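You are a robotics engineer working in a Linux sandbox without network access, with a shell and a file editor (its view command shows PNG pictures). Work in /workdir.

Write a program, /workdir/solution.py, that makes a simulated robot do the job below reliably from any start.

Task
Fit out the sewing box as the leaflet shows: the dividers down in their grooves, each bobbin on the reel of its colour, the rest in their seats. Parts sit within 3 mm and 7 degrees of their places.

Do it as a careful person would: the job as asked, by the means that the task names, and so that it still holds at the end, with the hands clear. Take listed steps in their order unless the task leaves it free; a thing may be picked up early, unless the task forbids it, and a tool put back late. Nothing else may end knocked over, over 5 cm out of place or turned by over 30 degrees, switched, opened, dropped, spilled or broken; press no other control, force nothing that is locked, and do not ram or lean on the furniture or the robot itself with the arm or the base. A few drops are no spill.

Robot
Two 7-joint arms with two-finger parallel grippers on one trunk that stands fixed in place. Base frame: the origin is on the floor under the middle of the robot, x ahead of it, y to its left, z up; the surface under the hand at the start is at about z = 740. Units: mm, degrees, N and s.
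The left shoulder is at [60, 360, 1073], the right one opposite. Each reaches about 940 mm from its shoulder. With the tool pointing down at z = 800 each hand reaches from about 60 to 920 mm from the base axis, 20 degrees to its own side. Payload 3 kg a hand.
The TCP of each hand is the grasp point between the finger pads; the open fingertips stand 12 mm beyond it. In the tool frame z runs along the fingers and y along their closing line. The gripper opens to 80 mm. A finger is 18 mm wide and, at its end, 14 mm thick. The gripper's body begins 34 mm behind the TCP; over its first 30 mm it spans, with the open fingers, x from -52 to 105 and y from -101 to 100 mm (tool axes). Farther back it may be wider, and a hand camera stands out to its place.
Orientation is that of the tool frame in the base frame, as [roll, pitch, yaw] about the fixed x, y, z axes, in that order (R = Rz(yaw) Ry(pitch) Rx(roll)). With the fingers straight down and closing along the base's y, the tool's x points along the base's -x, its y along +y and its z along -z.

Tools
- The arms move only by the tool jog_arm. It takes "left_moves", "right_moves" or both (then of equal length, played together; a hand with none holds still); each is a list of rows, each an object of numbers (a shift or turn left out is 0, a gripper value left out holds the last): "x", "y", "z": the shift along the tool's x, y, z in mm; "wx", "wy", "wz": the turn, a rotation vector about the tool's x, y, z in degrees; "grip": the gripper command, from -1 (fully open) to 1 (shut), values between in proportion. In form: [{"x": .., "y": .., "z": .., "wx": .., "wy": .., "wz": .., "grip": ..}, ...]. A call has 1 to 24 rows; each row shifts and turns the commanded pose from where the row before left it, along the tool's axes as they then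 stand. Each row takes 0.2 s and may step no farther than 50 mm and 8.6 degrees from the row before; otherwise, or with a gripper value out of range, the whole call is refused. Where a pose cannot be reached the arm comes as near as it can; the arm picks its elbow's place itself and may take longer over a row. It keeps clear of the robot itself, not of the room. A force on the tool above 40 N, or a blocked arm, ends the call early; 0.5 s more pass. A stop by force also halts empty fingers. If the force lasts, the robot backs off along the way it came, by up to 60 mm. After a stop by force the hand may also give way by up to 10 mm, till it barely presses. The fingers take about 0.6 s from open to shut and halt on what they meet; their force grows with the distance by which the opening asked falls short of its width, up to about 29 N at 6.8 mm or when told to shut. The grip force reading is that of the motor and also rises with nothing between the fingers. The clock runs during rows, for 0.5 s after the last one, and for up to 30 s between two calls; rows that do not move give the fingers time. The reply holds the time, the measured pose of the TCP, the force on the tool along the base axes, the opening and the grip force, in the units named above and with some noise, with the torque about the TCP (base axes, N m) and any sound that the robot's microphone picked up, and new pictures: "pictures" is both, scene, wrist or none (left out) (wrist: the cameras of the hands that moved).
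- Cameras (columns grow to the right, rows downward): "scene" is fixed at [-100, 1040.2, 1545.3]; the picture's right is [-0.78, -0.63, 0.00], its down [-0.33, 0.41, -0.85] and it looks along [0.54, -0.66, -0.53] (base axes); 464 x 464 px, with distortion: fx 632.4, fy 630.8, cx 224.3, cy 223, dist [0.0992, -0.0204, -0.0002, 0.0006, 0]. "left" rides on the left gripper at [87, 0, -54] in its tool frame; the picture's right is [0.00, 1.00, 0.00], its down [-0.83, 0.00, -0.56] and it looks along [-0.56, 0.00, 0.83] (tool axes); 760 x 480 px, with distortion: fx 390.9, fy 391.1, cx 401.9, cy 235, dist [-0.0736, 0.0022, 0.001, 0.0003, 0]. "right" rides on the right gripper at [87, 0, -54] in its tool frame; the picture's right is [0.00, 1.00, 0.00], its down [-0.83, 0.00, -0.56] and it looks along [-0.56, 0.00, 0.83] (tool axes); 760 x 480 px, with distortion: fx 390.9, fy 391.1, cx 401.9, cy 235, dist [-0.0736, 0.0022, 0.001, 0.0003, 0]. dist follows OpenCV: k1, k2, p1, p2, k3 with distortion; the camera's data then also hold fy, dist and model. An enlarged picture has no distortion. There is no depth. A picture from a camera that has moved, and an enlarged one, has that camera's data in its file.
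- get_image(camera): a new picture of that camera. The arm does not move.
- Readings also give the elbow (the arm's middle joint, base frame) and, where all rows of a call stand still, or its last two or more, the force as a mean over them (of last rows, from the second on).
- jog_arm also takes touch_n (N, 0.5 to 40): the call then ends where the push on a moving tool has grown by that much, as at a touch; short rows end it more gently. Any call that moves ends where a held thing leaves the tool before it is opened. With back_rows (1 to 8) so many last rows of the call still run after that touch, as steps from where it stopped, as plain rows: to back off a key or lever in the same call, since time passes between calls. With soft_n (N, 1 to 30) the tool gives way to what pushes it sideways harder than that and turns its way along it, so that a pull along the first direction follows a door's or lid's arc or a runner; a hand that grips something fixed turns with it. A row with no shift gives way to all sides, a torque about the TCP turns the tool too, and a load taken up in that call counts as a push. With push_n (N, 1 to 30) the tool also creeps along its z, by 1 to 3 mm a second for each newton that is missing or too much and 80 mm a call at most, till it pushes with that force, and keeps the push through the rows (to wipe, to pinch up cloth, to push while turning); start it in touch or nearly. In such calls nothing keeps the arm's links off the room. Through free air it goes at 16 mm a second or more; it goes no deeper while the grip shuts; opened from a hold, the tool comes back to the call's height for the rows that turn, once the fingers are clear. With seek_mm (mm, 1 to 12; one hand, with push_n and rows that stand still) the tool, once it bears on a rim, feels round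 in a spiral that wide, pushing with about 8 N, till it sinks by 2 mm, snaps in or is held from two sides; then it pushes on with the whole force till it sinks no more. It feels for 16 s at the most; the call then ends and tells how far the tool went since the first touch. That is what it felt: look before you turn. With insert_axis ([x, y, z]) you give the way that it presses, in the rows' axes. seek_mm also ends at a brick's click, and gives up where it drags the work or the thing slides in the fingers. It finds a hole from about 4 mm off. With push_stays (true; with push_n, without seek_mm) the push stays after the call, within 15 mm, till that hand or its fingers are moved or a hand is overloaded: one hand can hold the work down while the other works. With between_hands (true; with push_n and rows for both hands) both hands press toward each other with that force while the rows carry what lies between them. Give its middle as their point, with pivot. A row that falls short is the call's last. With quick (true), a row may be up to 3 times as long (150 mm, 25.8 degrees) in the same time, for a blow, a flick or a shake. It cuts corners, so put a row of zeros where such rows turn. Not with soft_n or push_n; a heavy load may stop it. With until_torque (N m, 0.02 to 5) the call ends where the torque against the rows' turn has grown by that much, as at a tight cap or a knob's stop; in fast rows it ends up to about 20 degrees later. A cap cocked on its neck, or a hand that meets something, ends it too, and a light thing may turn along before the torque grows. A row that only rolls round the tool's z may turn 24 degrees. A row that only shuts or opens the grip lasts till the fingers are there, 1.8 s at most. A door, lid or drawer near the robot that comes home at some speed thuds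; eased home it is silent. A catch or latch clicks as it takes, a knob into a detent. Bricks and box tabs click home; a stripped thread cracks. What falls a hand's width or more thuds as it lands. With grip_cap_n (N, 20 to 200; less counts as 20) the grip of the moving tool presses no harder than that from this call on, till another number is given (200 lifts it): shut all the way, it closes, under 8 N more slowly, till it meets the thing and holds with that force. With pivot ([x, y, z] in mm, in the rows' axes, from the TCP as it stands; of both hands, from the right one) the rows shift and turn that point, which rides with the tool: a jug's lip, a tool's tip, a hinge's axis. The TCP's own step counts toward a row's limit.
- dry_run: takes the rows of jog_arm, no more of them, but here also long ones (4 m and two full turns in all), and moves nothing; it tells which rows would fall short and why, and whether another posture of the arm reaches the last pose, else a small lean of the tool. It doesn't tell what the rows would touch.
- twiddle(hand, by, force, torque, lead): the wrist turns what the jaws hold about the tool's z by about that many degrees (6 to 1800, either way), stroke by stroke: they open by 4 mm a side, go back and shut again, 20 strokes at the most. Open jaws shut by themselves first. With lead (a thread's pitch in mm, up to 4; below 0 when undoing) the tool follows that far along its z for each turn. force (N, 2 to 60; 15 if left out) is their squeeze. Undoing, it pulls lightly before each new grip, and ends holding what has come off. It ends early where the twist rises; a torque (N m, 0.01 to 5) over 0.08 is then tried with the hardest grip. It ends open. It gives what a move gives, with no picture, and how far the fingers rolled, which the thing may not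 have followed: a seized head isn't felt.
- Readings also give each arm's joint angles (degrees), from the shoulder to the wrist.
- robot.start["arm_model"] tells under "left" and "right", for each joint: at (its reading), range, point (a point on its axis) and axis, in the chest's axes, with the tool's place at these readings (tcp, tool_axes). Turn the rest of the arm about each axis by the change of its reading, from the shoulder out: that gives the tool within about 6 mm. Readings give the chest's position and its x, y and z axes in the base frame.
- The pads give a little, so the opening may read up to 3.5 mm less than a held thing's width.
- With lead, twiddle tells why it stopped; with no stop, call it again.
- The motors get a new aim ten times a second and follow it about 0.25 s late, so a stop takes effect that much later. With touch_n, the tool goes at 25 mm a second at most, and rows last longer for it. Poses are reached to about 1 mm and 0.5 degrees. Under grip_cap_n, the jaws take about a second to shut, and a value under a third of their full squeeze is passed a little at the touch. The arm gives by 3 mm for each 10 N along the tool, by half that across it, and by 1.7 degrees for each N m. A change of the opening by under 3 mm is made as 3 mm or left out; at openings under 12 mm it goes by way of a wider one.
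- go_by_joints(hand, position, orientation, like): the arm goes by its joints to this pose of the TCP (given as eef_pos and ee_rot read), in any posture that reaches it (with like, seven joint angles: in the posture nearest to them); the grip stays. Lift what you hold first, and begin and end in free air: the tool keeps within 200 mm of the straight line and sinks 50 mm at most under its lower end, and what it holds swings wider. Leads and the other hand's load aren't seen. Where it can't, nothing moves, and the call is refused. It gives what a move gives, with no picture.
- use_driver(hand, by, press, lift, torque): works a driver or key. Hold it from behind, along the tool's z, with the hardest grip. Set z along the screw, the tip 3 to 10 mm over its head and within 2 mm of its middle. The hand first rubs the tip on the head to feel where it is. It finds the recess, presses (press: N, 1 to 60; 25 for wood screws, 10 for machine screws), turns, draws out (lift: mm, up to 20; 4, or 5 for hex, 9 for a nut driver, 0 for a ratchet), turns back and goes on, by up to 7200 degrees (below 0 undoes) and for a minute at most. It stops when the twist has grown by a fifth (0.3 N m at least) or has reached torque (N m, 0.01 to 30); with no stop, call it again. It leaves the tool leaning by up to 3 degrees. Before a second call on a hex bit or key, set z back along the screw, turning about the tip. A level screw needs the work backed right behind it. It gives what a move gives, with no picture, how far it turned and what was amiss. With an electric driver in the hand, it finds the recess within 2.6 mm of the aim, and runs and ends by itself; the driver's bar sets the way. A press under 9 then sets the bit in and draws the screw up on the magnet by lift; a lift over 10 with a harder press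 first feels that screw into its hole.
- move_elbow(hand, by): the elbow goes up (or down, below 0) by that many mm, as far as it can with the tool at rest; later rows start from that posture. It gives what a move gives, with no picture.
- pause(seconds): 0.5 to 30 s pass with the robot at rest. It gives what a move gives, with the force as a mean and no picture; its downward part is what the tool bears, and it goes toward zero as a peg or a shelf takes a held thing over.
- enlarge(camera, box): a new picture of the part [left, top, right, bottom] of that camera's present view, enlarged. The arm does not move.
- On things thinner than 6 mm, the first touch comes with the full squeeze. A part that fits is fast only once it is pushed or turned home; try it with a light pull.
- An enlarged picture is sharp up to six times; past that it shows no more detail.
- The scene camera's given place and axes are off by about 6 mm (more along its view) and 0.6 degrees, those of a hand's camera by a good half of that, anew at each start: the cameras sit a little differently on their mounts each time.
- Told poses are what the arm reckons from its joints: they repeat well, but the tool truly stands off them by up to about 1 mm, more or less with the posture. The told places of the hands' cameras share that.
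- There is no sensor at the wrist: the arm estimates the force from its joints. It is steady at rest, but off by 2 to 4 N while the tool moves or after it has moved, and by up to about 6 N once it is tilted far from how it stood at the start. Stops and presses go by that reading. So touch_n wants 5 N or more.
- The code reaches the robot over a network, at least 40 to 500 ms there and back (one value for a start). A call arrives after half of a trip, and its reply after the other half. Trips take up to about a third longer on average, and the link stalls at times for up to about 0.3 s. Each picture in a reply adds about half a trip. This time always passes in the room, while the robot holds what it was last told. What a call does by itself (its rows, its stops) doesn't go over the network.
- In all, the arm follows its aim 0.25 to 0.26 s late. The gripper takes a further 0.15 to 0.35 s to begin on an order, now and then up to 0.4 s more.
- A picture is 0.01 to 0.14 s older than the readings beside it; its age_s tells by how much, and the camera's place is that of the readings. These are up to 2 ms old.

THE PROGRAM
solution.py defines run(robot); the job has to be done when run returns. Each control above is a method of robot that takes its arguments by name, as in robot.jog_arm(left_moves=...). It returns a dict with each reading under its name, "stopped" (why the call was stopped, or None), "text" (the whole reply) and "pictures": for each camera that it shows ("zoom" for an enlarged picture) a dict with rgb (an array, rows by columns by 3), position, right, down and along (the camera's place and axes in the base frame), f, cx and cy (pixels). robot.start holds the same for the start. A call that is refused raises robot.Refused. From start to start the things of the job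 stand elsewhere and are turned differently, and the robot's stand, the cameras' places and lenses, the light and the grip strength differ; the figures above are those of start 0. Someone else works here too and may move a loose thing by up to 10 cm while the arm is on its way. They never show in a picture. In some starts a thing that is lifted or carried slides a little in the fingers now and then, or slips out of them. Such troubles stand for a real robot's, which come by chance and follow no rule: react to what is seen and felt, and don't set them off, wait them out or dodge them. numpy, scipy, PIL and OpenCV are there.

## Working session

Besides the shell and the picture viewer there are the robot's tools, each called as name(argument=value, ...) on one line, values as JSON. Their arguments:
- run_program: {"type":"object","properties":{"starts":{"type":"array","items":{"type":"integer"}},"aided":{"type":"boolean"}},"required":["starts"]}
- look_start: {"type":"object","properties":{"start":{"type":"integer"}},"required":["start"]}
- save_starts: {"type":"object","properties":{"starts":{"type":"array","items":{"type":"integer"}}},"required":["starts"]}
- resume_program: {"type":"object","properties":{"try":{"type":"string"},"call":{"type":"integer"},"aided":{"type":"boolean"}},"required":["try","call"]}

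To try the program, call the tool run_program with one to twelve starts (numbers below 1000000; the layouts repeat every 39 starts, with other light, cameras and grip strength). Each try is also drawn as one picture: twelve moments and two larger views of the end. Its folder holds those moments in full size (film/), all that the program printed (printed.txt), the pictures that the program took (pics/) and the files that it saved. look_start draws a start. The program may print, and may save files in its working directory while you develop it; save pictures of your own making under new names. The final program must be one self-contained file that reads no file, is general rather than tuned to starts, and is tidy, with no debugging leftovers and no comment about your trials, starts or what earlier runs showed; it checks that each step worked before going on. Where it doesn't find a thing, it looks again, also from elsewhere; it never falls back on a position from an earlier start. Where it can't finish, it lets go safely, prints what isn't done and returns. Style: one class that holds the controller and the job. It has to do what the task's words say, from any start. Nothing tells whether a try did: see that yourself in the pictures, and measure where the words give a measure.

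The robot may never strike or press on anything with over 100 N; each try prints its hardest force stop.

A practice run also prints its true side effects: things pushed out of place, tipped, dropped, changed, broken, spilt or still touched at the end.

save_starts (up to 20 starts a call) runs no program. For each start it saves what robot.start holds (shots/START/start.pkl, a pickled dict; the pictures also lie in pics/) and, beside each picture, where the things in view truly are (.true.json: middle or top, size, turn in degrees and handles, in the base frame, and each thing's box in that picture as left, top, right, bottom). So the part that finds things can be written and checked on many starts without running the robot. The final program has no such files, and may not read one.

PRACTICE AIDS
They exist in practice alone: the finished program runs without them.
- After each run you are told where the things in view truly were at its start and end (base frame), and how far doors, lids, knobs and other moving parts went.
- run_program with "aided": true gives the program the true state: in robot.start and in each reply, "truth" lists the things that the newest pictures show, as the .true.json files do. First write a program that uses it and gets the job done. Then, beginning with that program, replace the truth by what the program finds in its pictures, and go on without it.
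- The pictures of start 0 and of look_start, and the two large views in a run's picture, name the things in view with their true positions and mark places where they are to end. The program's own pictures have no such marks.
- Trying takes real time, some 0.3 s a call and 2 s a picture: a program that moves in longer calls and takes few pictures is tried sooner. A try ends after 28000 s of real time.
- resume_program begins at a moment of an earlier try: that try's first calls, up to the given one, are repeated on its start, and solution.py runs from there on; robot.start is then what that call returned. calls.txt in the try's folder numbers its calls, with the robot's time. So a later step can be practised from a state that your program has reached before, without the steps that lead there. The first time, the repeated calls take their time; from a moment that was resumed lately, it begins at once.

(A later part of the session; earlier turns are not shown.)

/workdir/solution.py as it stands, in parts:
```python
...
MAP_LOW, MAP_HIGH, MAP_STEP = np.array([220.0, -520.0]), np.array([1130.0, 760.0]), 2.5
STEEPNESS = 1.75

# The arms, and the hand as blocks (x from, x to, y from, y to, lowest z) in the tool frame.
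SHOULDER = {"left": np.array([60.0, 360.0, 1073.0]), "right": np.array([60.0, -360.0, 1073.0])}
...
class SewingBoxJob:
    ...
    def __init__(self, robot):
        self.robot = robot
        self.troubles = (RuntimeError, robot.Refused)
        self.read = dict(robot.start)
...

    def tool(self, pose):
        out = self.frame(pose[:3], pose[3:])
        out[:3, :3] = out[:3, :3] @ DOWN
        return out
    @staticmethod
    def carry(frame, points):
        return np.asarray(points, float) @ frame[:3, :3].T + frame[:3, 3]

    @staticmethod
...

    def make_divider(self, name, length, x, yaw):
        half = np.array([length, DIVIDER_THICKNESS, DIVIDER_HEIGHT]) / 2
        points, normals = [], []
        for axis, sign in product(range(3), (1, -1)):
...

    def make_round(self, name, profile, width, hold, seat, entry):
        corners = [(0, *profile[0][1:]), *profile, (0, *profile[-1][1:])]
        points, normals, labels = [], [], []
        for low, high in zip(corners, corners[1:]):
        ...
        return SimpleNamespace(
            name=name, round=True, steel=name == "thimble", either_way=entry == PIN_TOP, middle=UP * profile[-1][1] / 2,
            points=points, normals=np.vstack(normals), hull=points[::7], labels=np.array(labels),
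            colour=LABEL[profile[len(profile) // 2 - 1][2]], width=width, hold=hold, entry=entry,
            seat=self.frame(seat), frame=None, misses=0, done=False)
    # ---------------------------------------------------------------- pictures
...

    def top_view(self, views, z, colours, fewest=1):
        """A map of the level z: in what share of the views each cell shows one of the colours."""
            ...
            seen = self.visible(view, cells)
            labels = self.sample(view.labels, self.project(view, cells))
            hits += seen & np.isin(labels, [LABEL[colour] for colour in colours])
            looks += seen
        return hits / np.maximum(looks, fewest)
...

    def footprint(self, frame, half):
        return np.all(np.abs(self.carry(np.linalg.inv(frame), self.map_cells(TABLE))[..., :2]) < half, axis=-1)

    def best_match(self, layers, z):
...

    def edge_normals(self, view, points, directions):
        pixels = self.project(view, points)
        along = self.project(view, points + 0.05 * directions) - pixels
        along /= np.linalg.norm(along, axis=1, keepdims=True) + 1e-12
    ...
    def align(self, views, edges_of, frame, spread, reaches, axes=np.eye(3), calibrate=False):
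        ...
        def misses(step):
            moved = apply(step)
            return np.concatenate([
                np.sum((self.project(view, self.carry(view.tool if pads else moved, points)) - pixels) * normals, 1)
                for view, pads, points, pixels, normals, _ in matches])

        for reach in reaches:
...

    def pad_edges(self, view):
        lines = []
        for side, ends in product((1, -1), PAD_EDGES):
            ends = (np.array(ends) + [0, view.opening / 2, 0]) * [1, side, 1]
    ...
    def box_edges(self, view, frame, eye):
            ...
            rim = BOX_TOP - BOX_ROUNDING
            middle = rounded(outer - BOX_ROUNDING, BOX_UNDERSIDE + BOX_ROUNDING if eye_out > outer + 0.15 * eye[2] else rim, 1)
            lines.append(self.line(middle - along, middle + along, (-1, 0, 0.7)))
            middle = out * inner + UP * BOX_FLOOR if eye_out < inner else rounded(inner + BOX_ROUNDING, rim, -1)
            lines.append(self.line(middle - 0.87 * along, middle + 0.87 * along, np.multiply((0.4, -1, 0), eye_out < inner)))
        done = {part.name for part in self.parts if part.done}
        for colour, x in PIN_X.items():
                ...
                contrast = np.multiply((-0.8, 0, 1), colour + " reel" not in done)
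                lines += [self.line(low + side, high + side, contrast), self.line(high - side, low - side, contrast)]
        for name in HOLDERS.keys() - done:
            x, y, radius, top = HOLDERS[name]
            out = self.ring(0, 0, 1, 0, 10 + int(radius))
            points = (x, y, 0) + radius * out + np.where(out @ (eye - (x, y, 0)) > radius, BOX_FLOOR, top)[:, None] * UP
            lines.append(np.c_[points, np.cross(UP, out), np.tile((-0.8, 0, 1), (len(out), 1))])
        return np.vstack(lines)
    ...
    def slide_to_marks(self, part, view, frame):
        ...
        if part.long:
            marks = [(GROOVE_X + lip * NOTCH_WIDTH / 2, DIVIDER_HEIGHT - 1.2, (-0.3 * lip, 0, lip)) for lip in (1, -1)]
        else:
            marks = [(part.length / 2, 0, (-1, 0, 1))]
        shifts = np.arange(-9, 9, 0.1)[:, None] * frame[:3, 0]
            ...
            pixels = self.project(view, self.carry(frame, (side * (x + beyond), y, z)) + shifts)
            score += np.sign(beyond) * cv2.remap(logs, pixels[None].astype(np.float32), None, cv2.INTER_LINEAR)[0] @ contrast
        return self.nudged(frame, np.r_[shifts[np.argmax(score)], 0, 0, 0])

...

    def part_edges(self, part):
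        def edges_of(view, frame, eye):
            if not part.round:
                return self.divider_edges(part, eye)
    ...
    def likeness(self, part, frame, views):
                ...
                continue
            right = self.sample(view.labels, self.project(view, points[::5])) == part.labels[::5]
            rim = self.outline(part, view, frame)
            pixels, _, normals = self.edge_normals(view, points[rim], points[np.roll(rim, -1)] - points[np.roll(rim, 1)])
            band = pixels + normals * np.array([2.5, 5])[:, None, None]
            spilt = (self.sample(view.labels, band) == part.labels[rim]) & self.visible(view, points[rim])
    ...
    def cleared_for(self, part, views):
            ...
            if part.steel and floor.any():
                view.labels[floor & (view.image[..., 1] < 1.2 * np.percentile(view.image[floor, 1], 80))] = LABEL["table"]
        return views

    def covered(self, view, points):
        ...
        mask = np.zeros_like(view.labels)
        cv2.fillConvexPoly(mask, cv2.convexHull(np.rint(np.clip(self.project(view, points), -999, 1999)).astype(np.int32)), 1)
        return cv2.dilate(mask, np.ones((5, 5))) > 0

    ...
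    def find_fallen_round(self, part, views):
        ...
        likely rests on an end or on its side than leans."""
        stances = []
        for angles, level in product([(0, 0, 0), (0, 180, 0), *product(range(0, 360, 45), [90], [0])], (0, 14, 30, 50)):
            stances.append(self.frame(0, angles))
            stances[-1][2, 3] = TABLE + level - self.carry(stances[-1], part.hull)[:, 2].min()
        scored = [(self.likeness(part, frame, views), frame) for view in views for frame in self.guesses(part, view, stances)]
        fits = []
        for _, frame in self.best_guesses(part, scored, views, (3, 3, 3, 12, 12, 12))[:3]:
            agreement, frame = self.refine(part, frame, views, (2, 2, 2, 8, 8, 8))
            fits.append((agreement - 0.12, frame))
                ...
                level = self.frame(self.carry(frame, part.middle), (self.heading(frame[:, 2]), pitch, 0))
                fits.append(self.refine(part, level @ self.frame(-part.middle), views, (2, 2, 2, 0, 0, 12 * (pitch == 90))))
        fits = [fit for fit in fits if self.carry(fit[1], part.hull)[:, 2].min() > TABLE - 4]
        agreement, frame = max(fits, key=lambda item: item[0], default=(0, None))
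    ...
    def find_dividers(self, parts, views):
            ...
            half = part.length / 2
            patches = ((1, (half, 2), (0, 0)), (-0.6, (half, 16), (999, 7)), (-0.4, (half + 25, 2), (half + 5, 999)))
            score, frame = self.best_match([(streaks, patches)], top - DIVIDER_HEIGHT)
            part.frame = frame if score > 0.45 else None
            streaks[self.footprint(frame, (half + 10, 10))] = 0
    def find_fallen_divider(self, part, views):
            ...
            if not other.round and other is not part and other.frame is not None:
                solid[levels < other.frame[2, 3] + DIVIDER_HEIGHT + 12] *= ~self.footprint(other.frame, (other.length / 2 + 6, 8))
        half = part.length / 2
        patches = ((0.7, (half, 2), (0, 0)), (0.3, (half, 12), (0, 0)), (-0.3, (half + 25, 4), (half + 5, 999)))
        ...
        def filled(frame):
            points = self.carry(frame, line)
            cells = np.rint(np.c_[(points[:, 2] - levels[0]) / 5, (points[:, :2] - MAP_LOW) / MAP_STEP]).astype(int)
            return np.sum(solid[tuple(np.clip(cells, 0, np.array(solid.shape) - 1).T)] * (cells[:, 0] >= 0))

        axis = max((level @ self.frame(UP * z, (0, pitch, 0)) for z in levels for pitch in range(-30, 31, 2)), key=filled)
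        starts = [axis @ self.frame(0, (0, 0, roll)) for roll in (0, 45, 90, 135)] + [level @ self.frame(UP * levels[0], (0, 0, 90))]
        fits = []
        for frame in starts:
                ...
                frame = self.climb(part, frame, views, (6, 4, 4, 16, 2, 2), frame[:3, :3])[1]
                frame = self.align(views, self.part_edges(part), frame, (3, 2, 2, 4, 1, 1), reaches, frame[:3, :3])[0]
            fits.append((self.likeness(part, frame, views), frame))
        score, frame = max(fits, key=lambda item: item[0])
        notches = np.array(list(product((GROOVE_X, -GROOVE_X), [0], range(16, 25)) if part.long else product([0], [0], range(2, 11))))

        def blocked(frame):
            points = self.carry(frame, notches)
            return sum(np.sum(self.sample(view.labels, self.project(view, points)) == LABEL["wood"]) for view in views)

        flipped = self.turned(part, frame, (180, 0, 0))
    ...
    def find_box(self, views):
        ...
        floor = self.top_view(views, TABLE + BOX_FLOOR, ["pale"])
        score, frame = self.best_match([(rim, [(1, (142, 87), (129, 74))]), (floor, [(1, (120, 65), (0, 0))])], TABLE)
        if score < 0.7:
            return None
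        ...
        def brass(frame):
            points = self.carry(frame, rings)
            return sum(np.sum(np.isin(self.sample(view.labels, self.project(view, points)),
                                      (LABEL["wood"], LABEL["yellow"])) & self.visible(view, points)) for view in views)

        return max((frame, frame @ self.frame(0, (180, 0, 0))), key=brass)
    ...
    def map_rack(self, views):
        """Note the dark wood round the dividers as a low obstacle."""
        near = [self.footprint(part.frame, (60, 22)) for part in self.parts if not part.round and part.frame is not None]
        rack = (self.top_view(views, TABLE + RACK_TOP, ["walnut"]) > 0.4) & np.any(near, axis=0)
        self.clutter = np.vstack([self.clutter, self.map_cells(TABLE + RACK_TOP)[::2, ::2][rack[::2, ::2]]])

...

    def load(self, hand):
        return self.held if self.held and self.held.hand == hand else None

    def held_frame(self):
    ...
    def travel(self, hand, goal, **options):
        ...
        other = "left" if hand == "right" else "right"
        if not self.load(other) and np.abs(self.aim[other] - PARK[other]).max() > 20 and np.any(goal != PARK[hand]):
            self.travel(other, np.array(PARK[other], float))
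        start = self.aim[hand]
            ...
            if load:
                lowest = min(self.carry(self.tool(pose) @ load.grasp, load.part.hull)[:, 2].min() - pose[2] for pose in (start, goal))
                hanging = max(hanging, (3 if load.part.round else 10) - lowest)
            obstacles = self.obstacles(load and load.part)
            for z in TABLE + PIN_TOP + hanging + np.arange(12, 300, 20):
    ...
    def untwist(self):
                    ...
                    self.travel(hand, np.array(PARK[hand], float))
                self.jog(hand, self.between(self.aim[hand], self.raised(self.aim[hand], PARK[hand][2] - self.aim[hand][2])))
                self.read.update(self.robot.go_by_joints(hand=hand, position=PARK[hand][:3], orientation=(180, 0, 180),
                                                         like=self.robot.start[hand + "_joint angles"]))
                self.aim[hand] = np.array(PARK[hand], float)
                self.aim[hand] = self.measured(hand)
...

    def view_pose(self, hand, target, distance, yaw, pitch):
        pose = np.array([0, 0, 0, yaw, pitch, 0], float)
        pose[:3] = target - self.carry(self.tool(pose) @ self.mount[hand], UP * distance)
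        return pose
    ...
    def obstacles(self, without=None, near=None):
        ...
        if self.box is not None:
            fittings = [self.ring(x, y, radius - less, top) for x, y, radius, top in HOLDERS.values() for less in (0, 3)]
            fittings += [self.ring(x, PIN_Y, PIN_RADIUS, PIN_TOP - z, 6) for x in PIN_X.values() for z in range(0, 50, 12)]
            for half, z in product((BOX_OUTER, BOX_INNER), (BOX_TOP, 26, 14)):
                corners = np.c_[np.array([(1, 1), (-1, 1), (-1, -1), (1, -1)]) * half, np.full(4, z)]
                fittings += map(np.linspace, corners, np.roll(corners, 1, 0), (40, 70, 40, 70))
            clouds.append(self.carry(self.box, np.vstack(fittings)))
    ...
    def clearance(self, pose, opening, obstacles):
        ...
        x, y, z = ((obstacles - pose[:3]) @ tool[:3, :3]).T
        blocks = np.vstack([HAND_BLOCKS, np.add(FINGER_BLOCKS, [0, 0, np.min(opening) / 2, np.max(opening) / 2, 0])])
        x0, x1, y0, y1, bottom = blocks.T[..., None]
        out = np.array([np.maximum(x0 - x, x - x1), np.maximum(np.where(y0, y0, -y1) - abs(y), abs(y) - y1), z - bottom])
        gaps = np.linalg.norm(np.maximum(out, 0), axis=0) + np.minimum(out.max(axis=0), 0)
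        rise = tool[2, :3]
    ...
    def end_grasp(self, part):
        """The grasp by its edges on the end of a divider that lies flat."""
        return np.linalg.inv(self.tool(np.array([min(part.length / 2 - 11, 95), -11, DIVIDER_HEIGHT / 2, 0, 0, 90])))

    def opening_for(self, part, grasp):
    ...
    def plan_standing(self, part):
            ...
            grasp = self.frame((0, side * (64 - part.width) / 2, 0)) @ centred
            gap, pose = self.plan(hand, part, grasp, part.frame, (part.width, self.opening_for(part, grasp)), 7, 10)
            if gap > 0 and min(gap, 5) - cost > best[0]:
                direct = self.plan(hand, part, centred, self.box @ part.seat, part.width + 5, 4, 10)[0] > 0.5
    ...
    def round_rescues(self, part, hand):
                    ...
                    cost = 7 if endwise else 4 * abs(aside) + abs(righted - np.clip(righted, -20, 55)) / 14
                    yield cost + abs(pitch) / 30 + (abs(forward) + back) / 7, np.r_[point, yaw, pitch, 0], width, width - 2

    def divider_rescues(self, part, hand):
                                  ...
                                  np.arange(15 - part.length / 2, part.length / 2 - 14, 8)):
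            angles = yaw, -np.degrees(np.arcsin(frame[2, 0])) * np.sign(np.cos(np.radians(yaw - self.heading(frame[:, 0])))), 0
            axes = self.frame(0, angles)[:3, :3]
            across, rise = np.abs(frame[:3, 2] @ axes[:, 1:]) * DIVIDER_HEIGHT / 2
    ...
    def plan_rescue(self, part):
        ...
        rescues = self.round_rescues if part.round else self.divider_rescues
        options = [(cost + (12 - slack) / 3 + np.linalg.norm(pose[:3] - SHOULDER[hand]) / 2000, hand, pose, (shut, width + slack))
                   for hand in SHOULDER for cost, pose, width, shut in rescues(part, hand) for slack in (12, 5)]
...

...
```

View /workdir/runs/004_start0/pics/004_zoom.png

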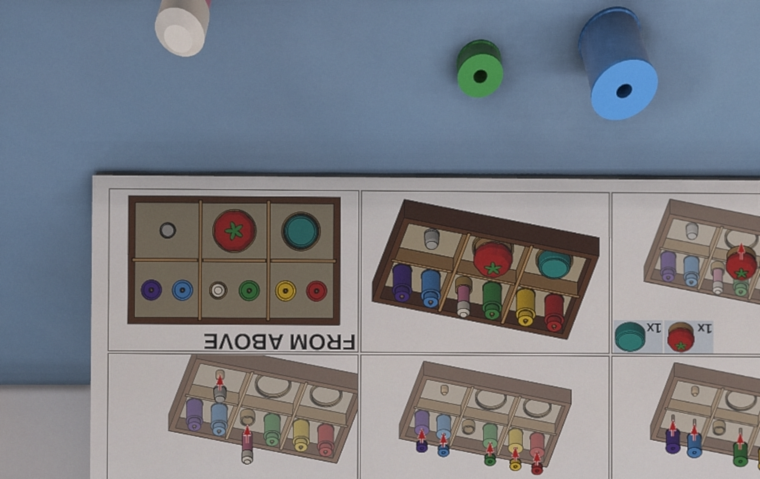

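View /workdir/runs/004_start0/pics/005_zoom.png

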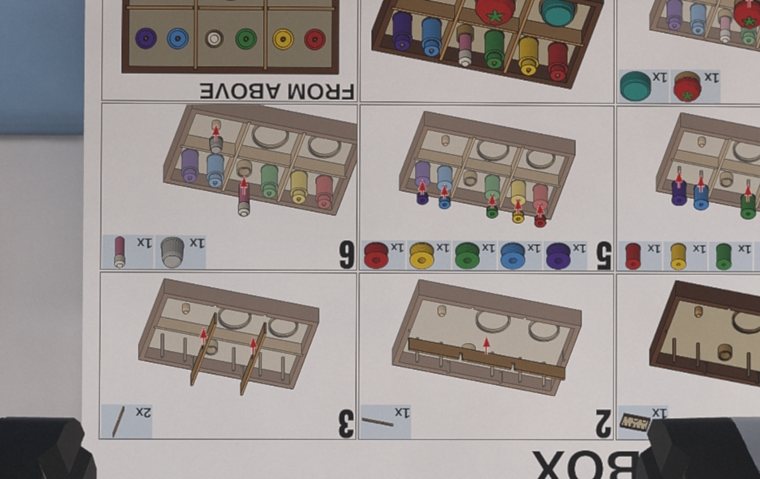

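```bash
cd /workdir && PYTHONPATH=dev python3 - <<'E'
from ed import *
sub(A,'''            name=name, round=True, steel=name == "thimble", either_way=entry == PIN_TOP, middle=UP * profile[-1][1] / 2,
            points=points, normals=np.vstack(normals), hull=points[::7], labels=np.array(labels),
            colour=LABEL[profile[len(profile) // 2 - 1][2]], width=width, hold=hold, entry=entry,
            seat=self.frame(seat), frame=None, misses=0, done=False)''',
'''            name=name, round=True, steel=name == "thimble", either_way=entry == PIN_TOP,
            middle=UP * profile[-1][1] / 2, points=points, normals=np.vstack(normals), hull=points[::7],
            labels=np.array(labels), colour=LABEL[profile[len(profile) // 2 - 1][2]], width=width, hold=hold,
            entry=entry, seat=self.frame(seat), frame=None, misses=0, done=False)''')
sub(A,'''    def make_divider(self, name, length, x, yaw):
''','''    def make_divider(self, name, length, x, yaw):
        """A divider as points on its faces; its entry is the height at which it meets the box."""
''')
sub(A,'''    def make_round(self, name, profile, width, hold, seat, entry):
''','''    def make_round(self, name, profile, width, hold, seat, entry):
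        """A round part as points on its surface, with normals as long as the area they stand for."""
''')
sub(A,'''    def tool(self, pose):
''','''    def tool(self, pose):
        """The tool's frame at the pose."""
''')
sub(A,'''    def carry(frame, points):
''','''    def carry(frame, points):
        """The points, given in the frame, in the axes that the frame is given in."""
''')
sub(A,"# The arms, and the hand as blocks","# The arms, and the hand as blocks")
sub(A,'''STEEPNESS = 1.75
''','''STEEPNESS = 1.75  # of what stands beside the table
''')

# ---- b_see
sub(B,'''            moved = apply(step)
            return np.concatenate([
                np.sum((self.project(view, self.carry(view.tool if pads else moved, points)) - pixels) * normals, 1)
                for view, pads, points, pixels, normals, _ in matches])
''','''            moved, out = apply(step), []
            for view, pads, points, pixels, normals, _ in matches:
                expected = self.project(view, self.carry(view.tool if pads else moved, points))
                out.append(np.sum((expected - pixels) * normals, axis=1))
            return np.concatenate(out)
''')
sub(B,'''            middle = rounded(outer - BOX_ROUNDING, BOX_UNDERSIDE + BOX_ROUNDING if eye_out > outer + 0.15 * eye[2] else rim, 1)
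''','''            wall_shows, floor_shows = eye_out > outer + 0.15 * eye[2], eye_out < inner
            middle = rounded(outer - BOX_ROUNDING, BOX_UNDERSIDE + BOX_ROUNDING if wall_shows else rim, 1)
''')
sub(B,'''            middle = out * inner + UP * BOX_FLOOR if eye_out < inner else rounded(inner + BOX_ROUNDING, rim, -1)
            lines.append(self.line(middle - 0.87 * along, middle + 0.87 * along, np.multiply((0.4, -1, 0), eye_out < inner)))
''','''            middle = out * inner + UP * BOX_FLOOR if floor_shows else rounded(inner + BOX_ROUNDING, rim, -1)
            contrast = np.multiply((0.4, -1, 0), floor_shows)
            lines.append(self.line(middle - 0.87 * along, middle + 0.87 * along, contrast))
''')
sub(B,'''                lines += [self.line(low + side, high + side, contrast), self.line(high - side, low - side, contrast)]
''','''                lines.append(self.line(low + side, high + side, contrast))
                lines.append(self.line(high - side, low - side, contrast))
''')
sub(B,'''            points = (x, y, 0) + radius * out + np.where(out @ (eye - (x, y, 0)) > radius, BOX_FLOOR, top)[:, None] * UP
''','''            heights = np.where(out @ (eye - (x, y, 0)) > radius, BOX_FLOOR, top)
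            points = (x, y, 0) + radius * out + heights[:, None] * UP
''')
sub(B,'''            marks = [(GROOVE_X + lip * NOTCH_WIDTH / 2, DIVIDER_HEIGHT - 1.2, (-0.3 * lip, 0, lip)) for lip in (1, -1)]
''','''            marks = [(GROOVE_X + lip * NOTCH_WIDTH / 2, DIVIDER_HEIGHT - 1.2, (-0.3 * lip, 0, lip))
                     for lip in (1, -1)]
''')
sub(B,'''            score += np.sign(beyond) * cv2.remap(logs, pixels[None].astype(np.float32), None, cv2.INTER_LINEAR)[0] @ contrast
''','''            colours = cv2.remap(logs, pixels[None].astype(np.float32), None, cv2.INTER_LINEAR)[0]
            score += np.sign(beyond) * colours @ contrast
''')
sub(B,'''            pixels, _, normals = self.edge_normals(view, points[rim], points[np.roll(rim, -1)] - points[np.roll(rim, 1)])
''','''            tangents = points[np.roll(rim, -1)] - points[np.roll(rim, 1)]
            pixels, _, normals = self.edge_normals(view, points[rim], tangents)
''')
sub(B,'''                view.labels[floor & (view.image[..., 1] < 1.2 * np.percentile(view.image[floor, 1], 80))] = LABEL["table"]
''','''                dull = view.image[..., 1] < 1.2 * np.percentile(view.image[floor, 1], 80)
                view.labels[floor & dull] = LABEL["table"]
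''')
sub(B,'''        cv2.fillConvexPoly(mask, cv2.convexHull(np.rint(np.clip(self.project(view, points), -999, 1999)).astype(np.int32)), 1)
''','''        pixels = np.rint(np.clip(self.project(view, points), -999, 1999)).astype(np.int32)
        cv2.fillConvexPoly(mask, cv2.convexHull(pixels), 1)
''')
sub(B,'''        stances = []
        for angles, level in product([(0, 0, 0), (0, 180, 0), *product(range(0, 360, 45), [90], [0])], (0, 14, 30, 50)):
''','''        stances = []
        on_side = [(yaw, 90, 0) for yaw in range(0, 360, 45)]
        for angles, level in product([(0, 0, 0), (0, 180, 0), *on_side], (0, 14, 30, 50)):
''')
sub(B,'''        scored = [(self.likeness(part, frame, views), frame) for view in views for frame in self.guesses(part, view, stances)]
''','''        scored = [(self.likeness(part, frame, views), frame) for view in views
                  for frame in self.guesses(part, view, stances)]
''')
sub(B,'''                fits.append(self.refine(part, level @ self.frame(-part.middle), views, (2, 2, 2, 0, 0, 12 * (pitch == 90))))
''','''                steps = (2, 2, 2, 0, 0, 12 * (pitch == 90))
                fits.append(self.refine(part, level @ self.frame(-part.middle), views, steps))
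''')
sub(B,'''            patches = ((1, (half, 2), (0, 0)), (-0.6, (half, 16), (999, 7)), (-0.4, (half + 25, 2), (half + 5, 999)))
''','''            patches = ((1, (half, 2), (0, 0)), (-0.6, (half, 16), (999, 7)),
                       (-0.4, (half + 25, 2), (half + 5, 999)))
''')
sub(B,'''                solid[levels < other.frame[2, 3] + DIVIDER_HEIGHT + 12] *= ~self.footprint(other.frame, (other.length / 2 + 6, 8))
''','''                taken = self.footprint(other.frame, (other.length / 2 + 6, 8))
                solid[levels < other.frame[2, 3] + DIVIDER_HEIGHT + 12] *= ~taken
''')
sub(B,'''            cells = np.rint(np.c_[(points[:, 2] - levels[0]) / 5, (points[:, :2] - MAP_LOW) / MAP_STEP]).astype(int)
''','''            cells = np.c_[(points[:, 2] - levels[0]) / 5, (points[:, :2] - MAP_LOW) / MAP_STEP]
            cells = np.rint(cells).astype(int)
''')
sub(B,'''        axis = max((level @ self.frame(UP * z, (0, pitch, 0)) for z in levels for pitch in range(-30, 31, 2)), key=filled)
        starts = [axis @ self.frame(0, (0, 0, roll)) for roll in (0, 45, 90, 135)] + [level @ self.frame(UP * levels[0], (0, 0, 90))]
''','''        axis = max((level @ self.frame(UP * z, (0, pitch, 0)) for z, pitch in product(levels, range(-30, 31, 2))),
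                   key=filled)
        starts = [axis @ self.frame(0, (0, 0, roll)) for roll in (0, 45, 90, 135)]
        starts.append(level @ self.frame(UP * levels[0], (0, 0, 90)))
''')
sub(B,'''        fits = []
        for frame in starts:
''','''        fits, edges_of = [], self.part_edges(part)
        for frame in starts:
''')
sub(B,'''frame = self.align(views, self.part_edges(part), frame, (3, 2, 2, 4, 1, 1), reaches, frame[:3, :3])[0]''','''frame = self.align(views, edges_of, frame, (3, 2, 2, 4, 1, 1), reaches, frame[:3, :3])[0]''')
sub(B,'''        notches = np.array(list(product((GROOVE_X, -GROOVE_X), [0], range(16, 25)) if part.long else product([0], [0], range(2, 11))))
''','''        places, heights = ((GROOVE_X, -GROOVE_X), range(16, 25)) if part.long else ((0,), range(2, 11))
        notches = [(x, 0, z) for x, z in product(places, heights)]
''')
sub(B,'''            return sum(np.sum(self.sample(view.labels, self.project(view, points)) == LABEL["wood"]) for view in views)
''','''            return sum(np.sum(self.labels_at(view, points) == LABEL["wood"]) for view in views)
''')
sub(B,'''    def top_view(self, views, z, colours, fewest=1):''','''    def labels_at(self, view, points):
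        return self.sample(view.labels, self.project(view, points))

    def top_view(self, views, z, colours, fewest=1):''')
sub(B,'''            labels = self.sample(view.labels, self.project(view, cells))
            hits += seen & np.isin(labels, [LABEL[colour] for colour in colours])
''','''            hits += seen & np.isin(self.labels_at(view, cells), [LABEL[colour] for colour in colours])
''')
sub(B,'''right = self.sample(view.labels, self.project(view, points[::5])) == part.labels[::5]''','''right = self.labels_at(view, points[::5]) == part.labels[::5]''')
sub(B,'''        score, frame = self.best_match([(rim, [(1, (142, 87), (129, 74))]), (floor, [(1, (120, 65), (0, 0))])], TABLE)
''','''        layers = [(rim, [(1, (142, 87), (129, 74))]), (floor, [(1, (120, 65), (0, 0))])]
        score, frame = self.best_match(layers, TABLE)
''')
sub(B,'''            points = self.carry(frame, rings)
            return sum(np.sum(np.isin(self.sample(view.labels, self.project(view, points)),
                                      (LABEL["wood"], LABEL["yellow"])) & self.visible(view, points)) for view in views)
''','''            points = self.carry(frame, rings)
            seen = np.concatenate([self.labels_at(view, points)[self.visible(view, points)] for view in views])
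            return np.sum(np.isin(seen, (LABEL["wood"], LABEL["yellow"])))
''')
sub(B,'''        near = [self.footprint(part.frame, (60, 22)) for part in self.parts if not part.round and part.frame is not None]
''','''        near = [self.footprint(part.frame, (60, 22)) for part in self.parts
                if not part.round and part.frame is not None]
''')
sub(B,'''    def edge_normals(self, view, points, directions):
''','''    def edge_normals(self, view, points, directions):
        """The pixels of edge points, with the picture's directions along and across the edge."""
''')
sub(B,'''    def pad_edges(self, view):
''','''    def pad_edges(self, view):
        """The outlines of both finger pads, in the tool frame."""
''')
sub(B,'''    def part_edges(self, part):
''','''    def part_edges(self, part):
        """A function that gives the part's edges for a view, as align needs it."""
''')
sub(B,'''    def footprint(self, frame, half):
''','''    def footprint(self, frame, half):
        """The map's cells within a rectangle of these half sizes about the frame."""
''')

# ---- c_move
sub(C,'''        if not self.load(other) and np.abs(self.aim[other] - PARK[other]).max() > 20 and np.any(goal != PARK[hand]):
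''','''        in_the_way = not self.load(other) and np.abs(self.aim[other] - PARK[other]).max() > 20
        if in_the_way and np.any(goal != PARK[hand]):
''')
sub(C,'''                lowest = min(self.carry(self.tool(pose) @ load.grasp, load.part.hull)[:, 2].min() - pose[2] for pose in (start, goal))
''','''                lowest = min(self.carry(self.tool(pose) @ load.grasp, load.part.hull)[:, 2].min() - pose[2]
                             for pose in (start, goal))
''')
sub(C,'''                self.jog(hand, self.between(self.aim[hand], self.raised(self.aim[hand], PARK[hand][2] - self.aim[hand][2])))
                self.read.update(self.robot.go_by_joints(hand=hand, position=PARK[hand][:3], orientation=(180, 0, 180),
                                                         like=self.robot.start[hand + "_joint angles"]))
''','''                high = self.raised(self.aim[hand], PARK[hand][2] - self.aim[hand][2])
                self.jog(hand, self.between(self.aim[hand], high))
                self.read.update(self.robot.go_by_joints(
                    hand=hand, position=PARK[hand][:3], orientation=(180, 0, 180),
                    like=self.robot.start[hand + "_joint angles"]))
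''')
sub(C,'''            fittings = [self.ring(x, y, radius - less, top) for x, y, radius, top in HOLDERS.values() for less in (0, 3)]
            fittings += [self.ring(x, PIN_Y, PIN_RADIUS, PIN_TOP - z, 6) for x in PIN_X.values() for z in range(0, 50, 12)]
''','''            fittings = [self.ring(x, y, radius - less, top)
                        for x, y, radius, top in HOLDERS.values() for less in (0, 3)]
            fittings += [self.ring(x, PIN_Y, PIN_RADIUS, PIN_TOP - z, 6)
                         for x in PIN_X.values() for z in range(0, 50, 12)]
''')
sub(C,'''        blocks = np.vstack([HAND_BLOCKS, np.add(FINGER_BLOCKS, [0, 0, np.min(opening) / 2, np.max(opening) / 2, 0])])
        x0, x1, y0, y1, bottom = blocks.T[..., None]
        out = np.array([np.maximum(x0 - x, x - x1), np.maximum(np.where(y0, y0, -y1) - abs(y), abs(y) - y1), z - bottom])
''','''        fingers = np.add(FINGER_BLOCKS, [0, 0, np.min(opening) / 2, np.max(opening) / 2, 0])
        x0, x1, y0, y1, bottom = np.vstack([HAND_BLOCKS, fingers]).T[..., None]
        inner = np.where(y0, y0, -y1)
        out = np.array([np.maximum(x0 - x, x - x1), np.maximum(inner - abs(y), abs(y) - y1), z - bottom])
''')
sub(C,'''        return np.linalg.inv(self.tool(np.array([min(part.length / 2 - 11, 95), -11, DIVIDER_HEIGHT / 2, 0, 0, 90])))
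''','''        along = min(part.length / 2 - 11, 95)
        return np.linalg.inv(self.tool(np.array([along, -11, DIVIDER_HEIGHT / 2, 0, 0, 90])))
''')
sub(C,'''            gap, pose = self.plan(hand, part, grasp, part.frame, (part.width, self.opening_for(part, grasp)), 7, 10)
''','''            openings = (part.width, self.opening_for(part, grasp))
            gap, pose = self.plan(hand, part, grasp, part.frame, openings, 7, 10)
''')
sub(C,'''                    yield cost + abs(pitch) / 30 + (abs(forward) + back) / 7, np.r_[point, yaw, pitch, 0], width, width - 2
''','''                    cost += abs(pitch) / 30 + (abs(forward) + back) / 7
                    yield cost, np.r_[point, yaw, pitch, 0], width, width - 2
''')
sub(C,'''            angles = yaw, -np.degrees(np.arcsin(frame[2, 0])) * np.sign(np.cos(np.radians(yaw - self.heading(frame[:, 0])))), 0
''','''            sense = np.sign(np.cos(np.radians(yaw - self.heading(frame[:, 0]))))
            angles = yaw, -sense * np.degrees(np.arcsin(frame[2, 0])), 0
''')
sub(C,'''        options = [(cost + (12 - slack) / 3 + np.linalg.norm(pose[:3] - SHOULDER[hand]) / 2000, hand, pose, (shut, width + slack))
                   for hand in SHOULDER for cost, pose, width, shut in rescues(part, hand) for slack in (12, 5)]
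''','''        options = []
        for hand in SHOULDER:
            for cost, pose, width, shut in rescues(part, hand):
                cost += np.linalg.norm(pose[:3] - SHOULDER[hand]) / 2000
                options += [(cost + (12 - slack) / 3, hand, pose, (shut, width + slack)) for slack in (12, 5)]
''')
sub(C,'''        return [(0.375 * abs(goal - pitch), (pitch, 0)) for goal in upright + np.arange(-360, 361, 180 * (2 - part.either_way))
                for pitch in np.clip(goal, -20, (72, 64, 56, 48)) if -120 <= goal <= 240]
''','''        goals = upright + np.arange(-360, 361, 180 if part.either_way else 360)
        return [(0.375 * abs(goal - pitch), (pitch, 0)) for goal in goals if -120 <= goal <= 240
                for pitch in np.clip(goal, -20, (72, 64, 56, 48))]
''')
cut(C,'''    def plan_rest(self):''',None,'''    def resting_pose(self, spot, yaw):
        """The pose of this yaw that leaves the held part on the spot, best leaned and least dropped."""
        options = []
        for cost, lean in self.resting_leans():
            points = self.carry(self.tool(np.r_[0, 0, 0, yaw, lean]) @ self.held.grasp, self.held.part.hull)
            pose = np.r_[spot - np.r_[points.mean(axis=0)[:2], points[:, 2].min()], yaw, lean]
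            drop = max(0, 0.5 - self.over_table(pose))
            options.append((cost + drop, self.raised(pose, drop)))
        return min(options, key=lambda option: option[0])[1]

    def over_table(self, pose):
        """How far the hand that holds the part could sink from the pose before it meets the table."""
        return self.clearance(pose, self.held.width + 8, np.zeros((0, 3))) / 3

    def plan_rest(self):
        """The pose in which to let go of the held part on a bare spot, and its frame then."""
        part, hand, grasp = self.held.part, self.held.hand, self.held.grasp
        obstacles = self.obstacles(part)
        nearest = KDTree(obstacles[:, :2])
        cells = self.map_cells(TABLE)[::8, ::8][self.room[::8, ::8] > 45]
        cells = cells[nearest.query(cells[:, :2])[0] > 50]
        cells = cells[np.linalg.norm((cells - SHOULDER[hand])[:, :2], axis=1) > 300]
        detour = np.linalg.norm(cells - self.aim[hand][:3], axis=1)
        detour += 0.5 * np.linalg.norm(cells - self.box[:3, 3], axis=1)
        takers = ("left",) if part.round else ("left", "right")
        for cell in cells[np.argsort(detour)]:
            if any(self.spare_reach(taker, np.r_[cell + 15 * UP, 0, 0, 0]) < 40 for taker in takers):
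                continue
            for yaw in sorted(self.yaws(hand, cell, 15), key=lambda yaw: abs(yaw - self.aim[hand][3])):
                pose = self.resting_pose(cell, yaw)
                frame, outward = self.tool(pose) @ grasp, (cell - SHOULDER[hand])[:2]
                points = self.carry(frame, part.hull)[:, :2]
                if (self.tool(pose)[:2, 2] @ outward < 0.6 * np.linalg.norm(outward)
                        and self.sample(self.room.T, (points - MAP_LOW) / MAP_STEP).min() > 15
                        and nearest.query(points)[0].min() > 22
                        and self.leeway(hand, self.raised(pose, 2), self.held.width + 10, obstacles) > 5
                        and (part.round or self.held.width < 12 or self.plan_flat(part, frame))):
                    return pose, frame
        raise RuntimeError("there is no room to set it down")

''')
sub(C,'''    def view_pose(self, hand, target, distance, yaw, pitch):
''','''    def view_pose(self, hand, target, distance, yaw, pitch):
        """The pose that has the target so far straight ahead of the hand's camera."""
''')
sub(C,'''    def load(self, hand):
''','''    def load(self, hand):
        """The hold on a part, if it is this hand's."""
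''')

# ---- d_job
sub(D,'''            self.box, _ = self.align(close, self.box_edges, self.box, (10, 10, 0.3, 0, 0, 3), (12, 8, 5, 3, 2), calibrate=True)
''','''            self.box, _ = self.align(close, self.box_edges, self.box, (10, 10, 0.3, 0, 0, 3), (12, 8, 5, 3, 2),
                                     calibrate=True)
''')
sub(D,'''            if look and part.frame is not None and np.linalg.norm((self.carry(part.frame, part.middle) - spot)[:2]) < 70:
                break
''','''            seen_closely = look > 0 and part.frame is not None
            if seen_closely and np.linalg.norm((self.carry(part.frame, part.middle) - spot)[:2]) < 70:
                break
''')
sub(D,'''        frame = part.frame
        if part.round:
            likeness, frame = self.climb(part, frame, [view], (3, 3, 0, 0, 0, 0))
            frame, met = self.align([view], self.part_edges(part), frame, (2, 2, 0, 0, 0, 0), (4, 2))
''','''        frame, edges_of = part.frame, self.part_edges(part)
        if part.round:
            likeness, frame = self.climb(part, frame, [view], (3, 3, 0, 0, 0, 0))
            frame, met = self.align([view], edges_of, frame, (2, 2, 0, 0, 0, 0), (4, 2))
''')
sub(D,'''self.align([view], self.part_edges(part), start,''','''self.align([view], edges_of, start,''')
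sub(D,'''            fitted, met = self.align([view], self.part_edges(part), frame, (1, 0.5, 0.5, 0.3, 0.5, 0), (6, 4, 2), view.tool[:3, :3])
''','''            fitted, met = self.align([view], self.part_edges(part), frame, (1, 0.5, 0.5, 0.3, 0.5, 0), (6, 4, 2),
                                     view.tool[:3, :3])
''')
sub(D,'''        return met + self.likeness(part, frame, views) > (0.45 if part.steel else 0.7) and np.linalg.norm(frame - seat) < 2.5
''','''        agreement = met + self.likeness(part, frame, views)
        return agreement > (0.45 if part.steel else 0.7) and np.linalg.norm(frame - seat) < 2.5
''')
sub(D,'''            self.go(giver.hand, np.r_[self.carry(self.tool(self.aim[giver.hand]), -120 * UP), self.aim[giver.hand][3:]])
''','''            start = self.aim[giver.hand]
            self.go(giver.hand, np.r_[self.carry(self.tool(start), -120 * UP), start[3:]])
''')
sub(D,'''            part.frame = self.frame(np.r_[middle[:2], TABLE + 2], (self.heading(along), 0, -90)) @ self.frame(-part.middle)
''','''            lying = self.frame(np.r_[middle[:2], TABLE + 2], (self.heading(along), 0, -90))
            part.frame = lying @ self.frame(-part.middle)
''')
sub(D,'''            poses = self.between(mouth, entered, 1.5) + self.between(entered, near, 5) + self.between(near, beyond, 1.5)
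''','''            poses = self.between(mouth, entered, 1.5) + self.between(entered, near, 5)
            poses += self.between(near, beyond, 1.5)
''')
sub(D,'''        over_table = self.clearance(pose, self.held.width + 8, np.zeros((0, 3))) / 3
        self.feel(hand, self.raised(pose, max(-8, 1.5 - over_table)), 1.5, 7)
''','''        self.feel(hand, self.raised(pose, max(-8, 1.5 - self.over_table(pose))), 1.5, 7)
''')
sub(D,'''    def overview(self, shift=0):
''','''    def overview(self, shift=0):
        """Views from both hands that cover the table."""
''')
sub(D,'''    def look_round(self, spot, distance, hand=None):
''','''    def look_round(self, spot, distance, hand=None):
        """Views of the spot from three sides, by the nearer hand if none is given."""
''')
sub(D,'''    def find_parts(self, views):
''','''    def find_parts(self, views):
        """Find all parts as they stand on the table, the big ones first."""
''')
cut(D,'''    def run(self):''','''def run(robot):''','''    def let_go(self):
        """Give up a part that is still held: on a bare spot, or else lowered until it touches."""
        for _ in range(2):
            if self.held:
                with suppress(*self.troubles):
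                    self.set_down()
                self.back_off()
        if self.held:
            hand = self.held.hand
            with suppress(*self.troubles):
                self.feel(hand, self.raised(self.aim[hand], TABLE + FINGERTIP - self.aim[hand][2]), 3, 7)
                self.release(self.held_frame())
            self.back_off()

    def run(self):
        try:
            self.survey()
            for part in self.parts:
                part.done = self.fit(part)
                if not part.done:
                    break
                part.frame = self.box @ part.seat
            self.let_go()
            self.inspect()
        except self.troubles as trouble:
            print(trouble)
            self.back_off()
        missing = [part.name for part in self.parts if not part.done]
        print("Not done: " + ", ".join(missing) if missing else "The box is fitted out.")


''')
sub(A,"self.troubles = (RuntimeError, robot.Refused)","self.troubles = (RuntimeError, ValueError, robot.Refused)")
E
python3 dev/build.py final; awk 'length>115 {print FILENAME": "FNR": "length": "$0}' src/*.py
cat > dev/lint.py <<'E'
import ast,re,builtins
s=open('/workdir/solution.py').read();t=ast.parse(s)
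cls=[n for n in t.body if isinstance(n,ast.ClassDef)][0]
meth={n.name for n in cls.body if isinstance(n,ast.FunctionDef)}
attrs={n.attr for n in ast.walk(t) if isinstance(n,ast.Attribute)}
print('unused methods',meth-attrs-{'__init__'})
selfattrs={n.attr for n in ast.walk(t) if isinstance(n,ast.Attribute) and isinstance(n.value,ast.Name) and n.value.id=='self'}
stored={n.attr for n in ast.walk(t) if isinstance(n,ast.Attribute) and isinstance(n.ctx,ast.Store)}
print('unknown self attrs',selfattrs-meth-stored)
glob={n.id for b in t.body if isinstance(b,ast.Assign) for n in ast.walk(b) if isinstance(n,ast.Name) and isinstance(n.ctx,ast.Store)}
for b in t.body:
    if isinstance(b,(ast.Import,ast.ImportFrom)): glob|={a.asname or a.name for a in b.names}
loads={n.id for n in ast.walk(t) if isinstance(n,ast.Name) and isinstance(n.ctx,ast.Load)}
print('unused globals',glob-loads)
for f in cls.body:
    if isinstance(f,ast.FunctionDef):
        st={n.id for n in ast.walk(f) if isinstance(n,ast.Name) and isinstance(n.ctx,ast.Store)}|{a.arg for n in ast.walk(f) if isinstance(n,ast.arguments) for a in n.args+[x for x in(n.vararg,n.kwarg) if x]}|{n.name for n in ast.walk(f) if isinstance(n,(ast.FunctionDef,ast.ExceptHandler)) and n is not f and n.name}
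        ld={n.id for n in ast.walk(f) if isinstance(n,ast.Name) and isinstance(n.ctx,ast.Load)}
        u=st-ld-{'_'}; m=ld-st-glob-set(dir(builtins))
        if u or m: print(f.name,'unused',u,'missing',m)
E
python3 dev/lint.py
```

```text
1637 lines
unused methods set()
unknown self attrs set()
unused globals set()
box_edges unused {'frame', 'view'} missing set()
```

run_program(starts=[2004])

```text
start 2004: the program ran to its end; ended at 698 s after 240 calls; force stops 0; side effects: none; picture: runs/039_start2004/film.png
truly, at the start (base frame, mm): sewing box middle [507.0, 246.0, 774.0], turned -111.0 degrees; long divider middle [705.0, 493.0, 759.0], turned 23.0 degrees; short divider middle [720.0, 460.0, 759.0], turned 23.0 degrees; short divider middle [734.0, 427.0, 759.0], turned 23.0 degrees; red cotton reel middle [558.0, -81.0, 760.0], turned -173.0 degrees; red bobbin middle [721.0, 315.0, 746.0], turned -12.0 degrees; yellow cotton reel middle [713.0, -30.0, 760.0], turned -110.0 degrees; yellow bobbin middle [659.0, -148.0, 746.0], turned 99.0 degrees; green cotton reel middle [552.0, -222.0, 760.0], turned -111.0 degrees; green bobbin middle [522.0, -19.0, 746.0], turned 121.0 degrees; blue cotton reel middle [500.0, 45.0, 760.0], turned 61.0 degrees; blue bobbin middle [764.0, 250.0, 746.0], turned -97.0 degrees; purple cotton reel middle [732.0, -221.0, 760.0], turned -56.0 degrees; purple bobbin middle [688.0, 109.0, 746.0], turned 97.0 degrees; needle tube middle [743.0, 38.0, 772.0], turned 143.0 degrees; round tape measure middle [652.0, 7.0, 750.0], turned -81.0 degrees
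truly, at the end (base frame, mm): sewing box middle [507.0, 246.0, 774.0], turned -110.0 degrees; long divider middle [507.0, 246.0, 765.0], turned 69.0 degrees; short divider middle [523.0, 288.0, 765.0], turned -20.0 degrees; short divider middle [491.0, 204.0, 765.0], turned -21.0 degrees; red cotton reel middle [584.0, 334.0, 772.0], turned -78.0 degrees; red bobbin middle [584.0, 334.0, 798.0], turned -11.0 degrees; yellow cotton reel middle [569.0, 296.0, 772.0], turned -25.0 degrees; yellow bobbin middle [568.0, 296.0, 798.0], turned -11.0 degrees; green cotton reel middle [551.0, 250.0, 772.0], turned -76.0 degrees; green bobbin middle [552.0, 251.0, 798.0], turned 131.0 degrees; blue cotton reel middle [521.0, 168.0, 772.0], turned 6.0 degrees; blue bobbin middle [522.0, 168.0, 798.0], turned -107.0 degrees; purple cotton reel middle [507.0, 131.0, 772.0], turned -11.0 degrees; purple bobbin middle [507.0, 130.0, 798.0], turned 92.0 degrees; needle tube middle [538.0, 213.0, 784.0], turned -177.0 degrees; round tape measure middle [501.0, 341.0, 762.0], turned -111.0 degrees
The box is fitted out.
```

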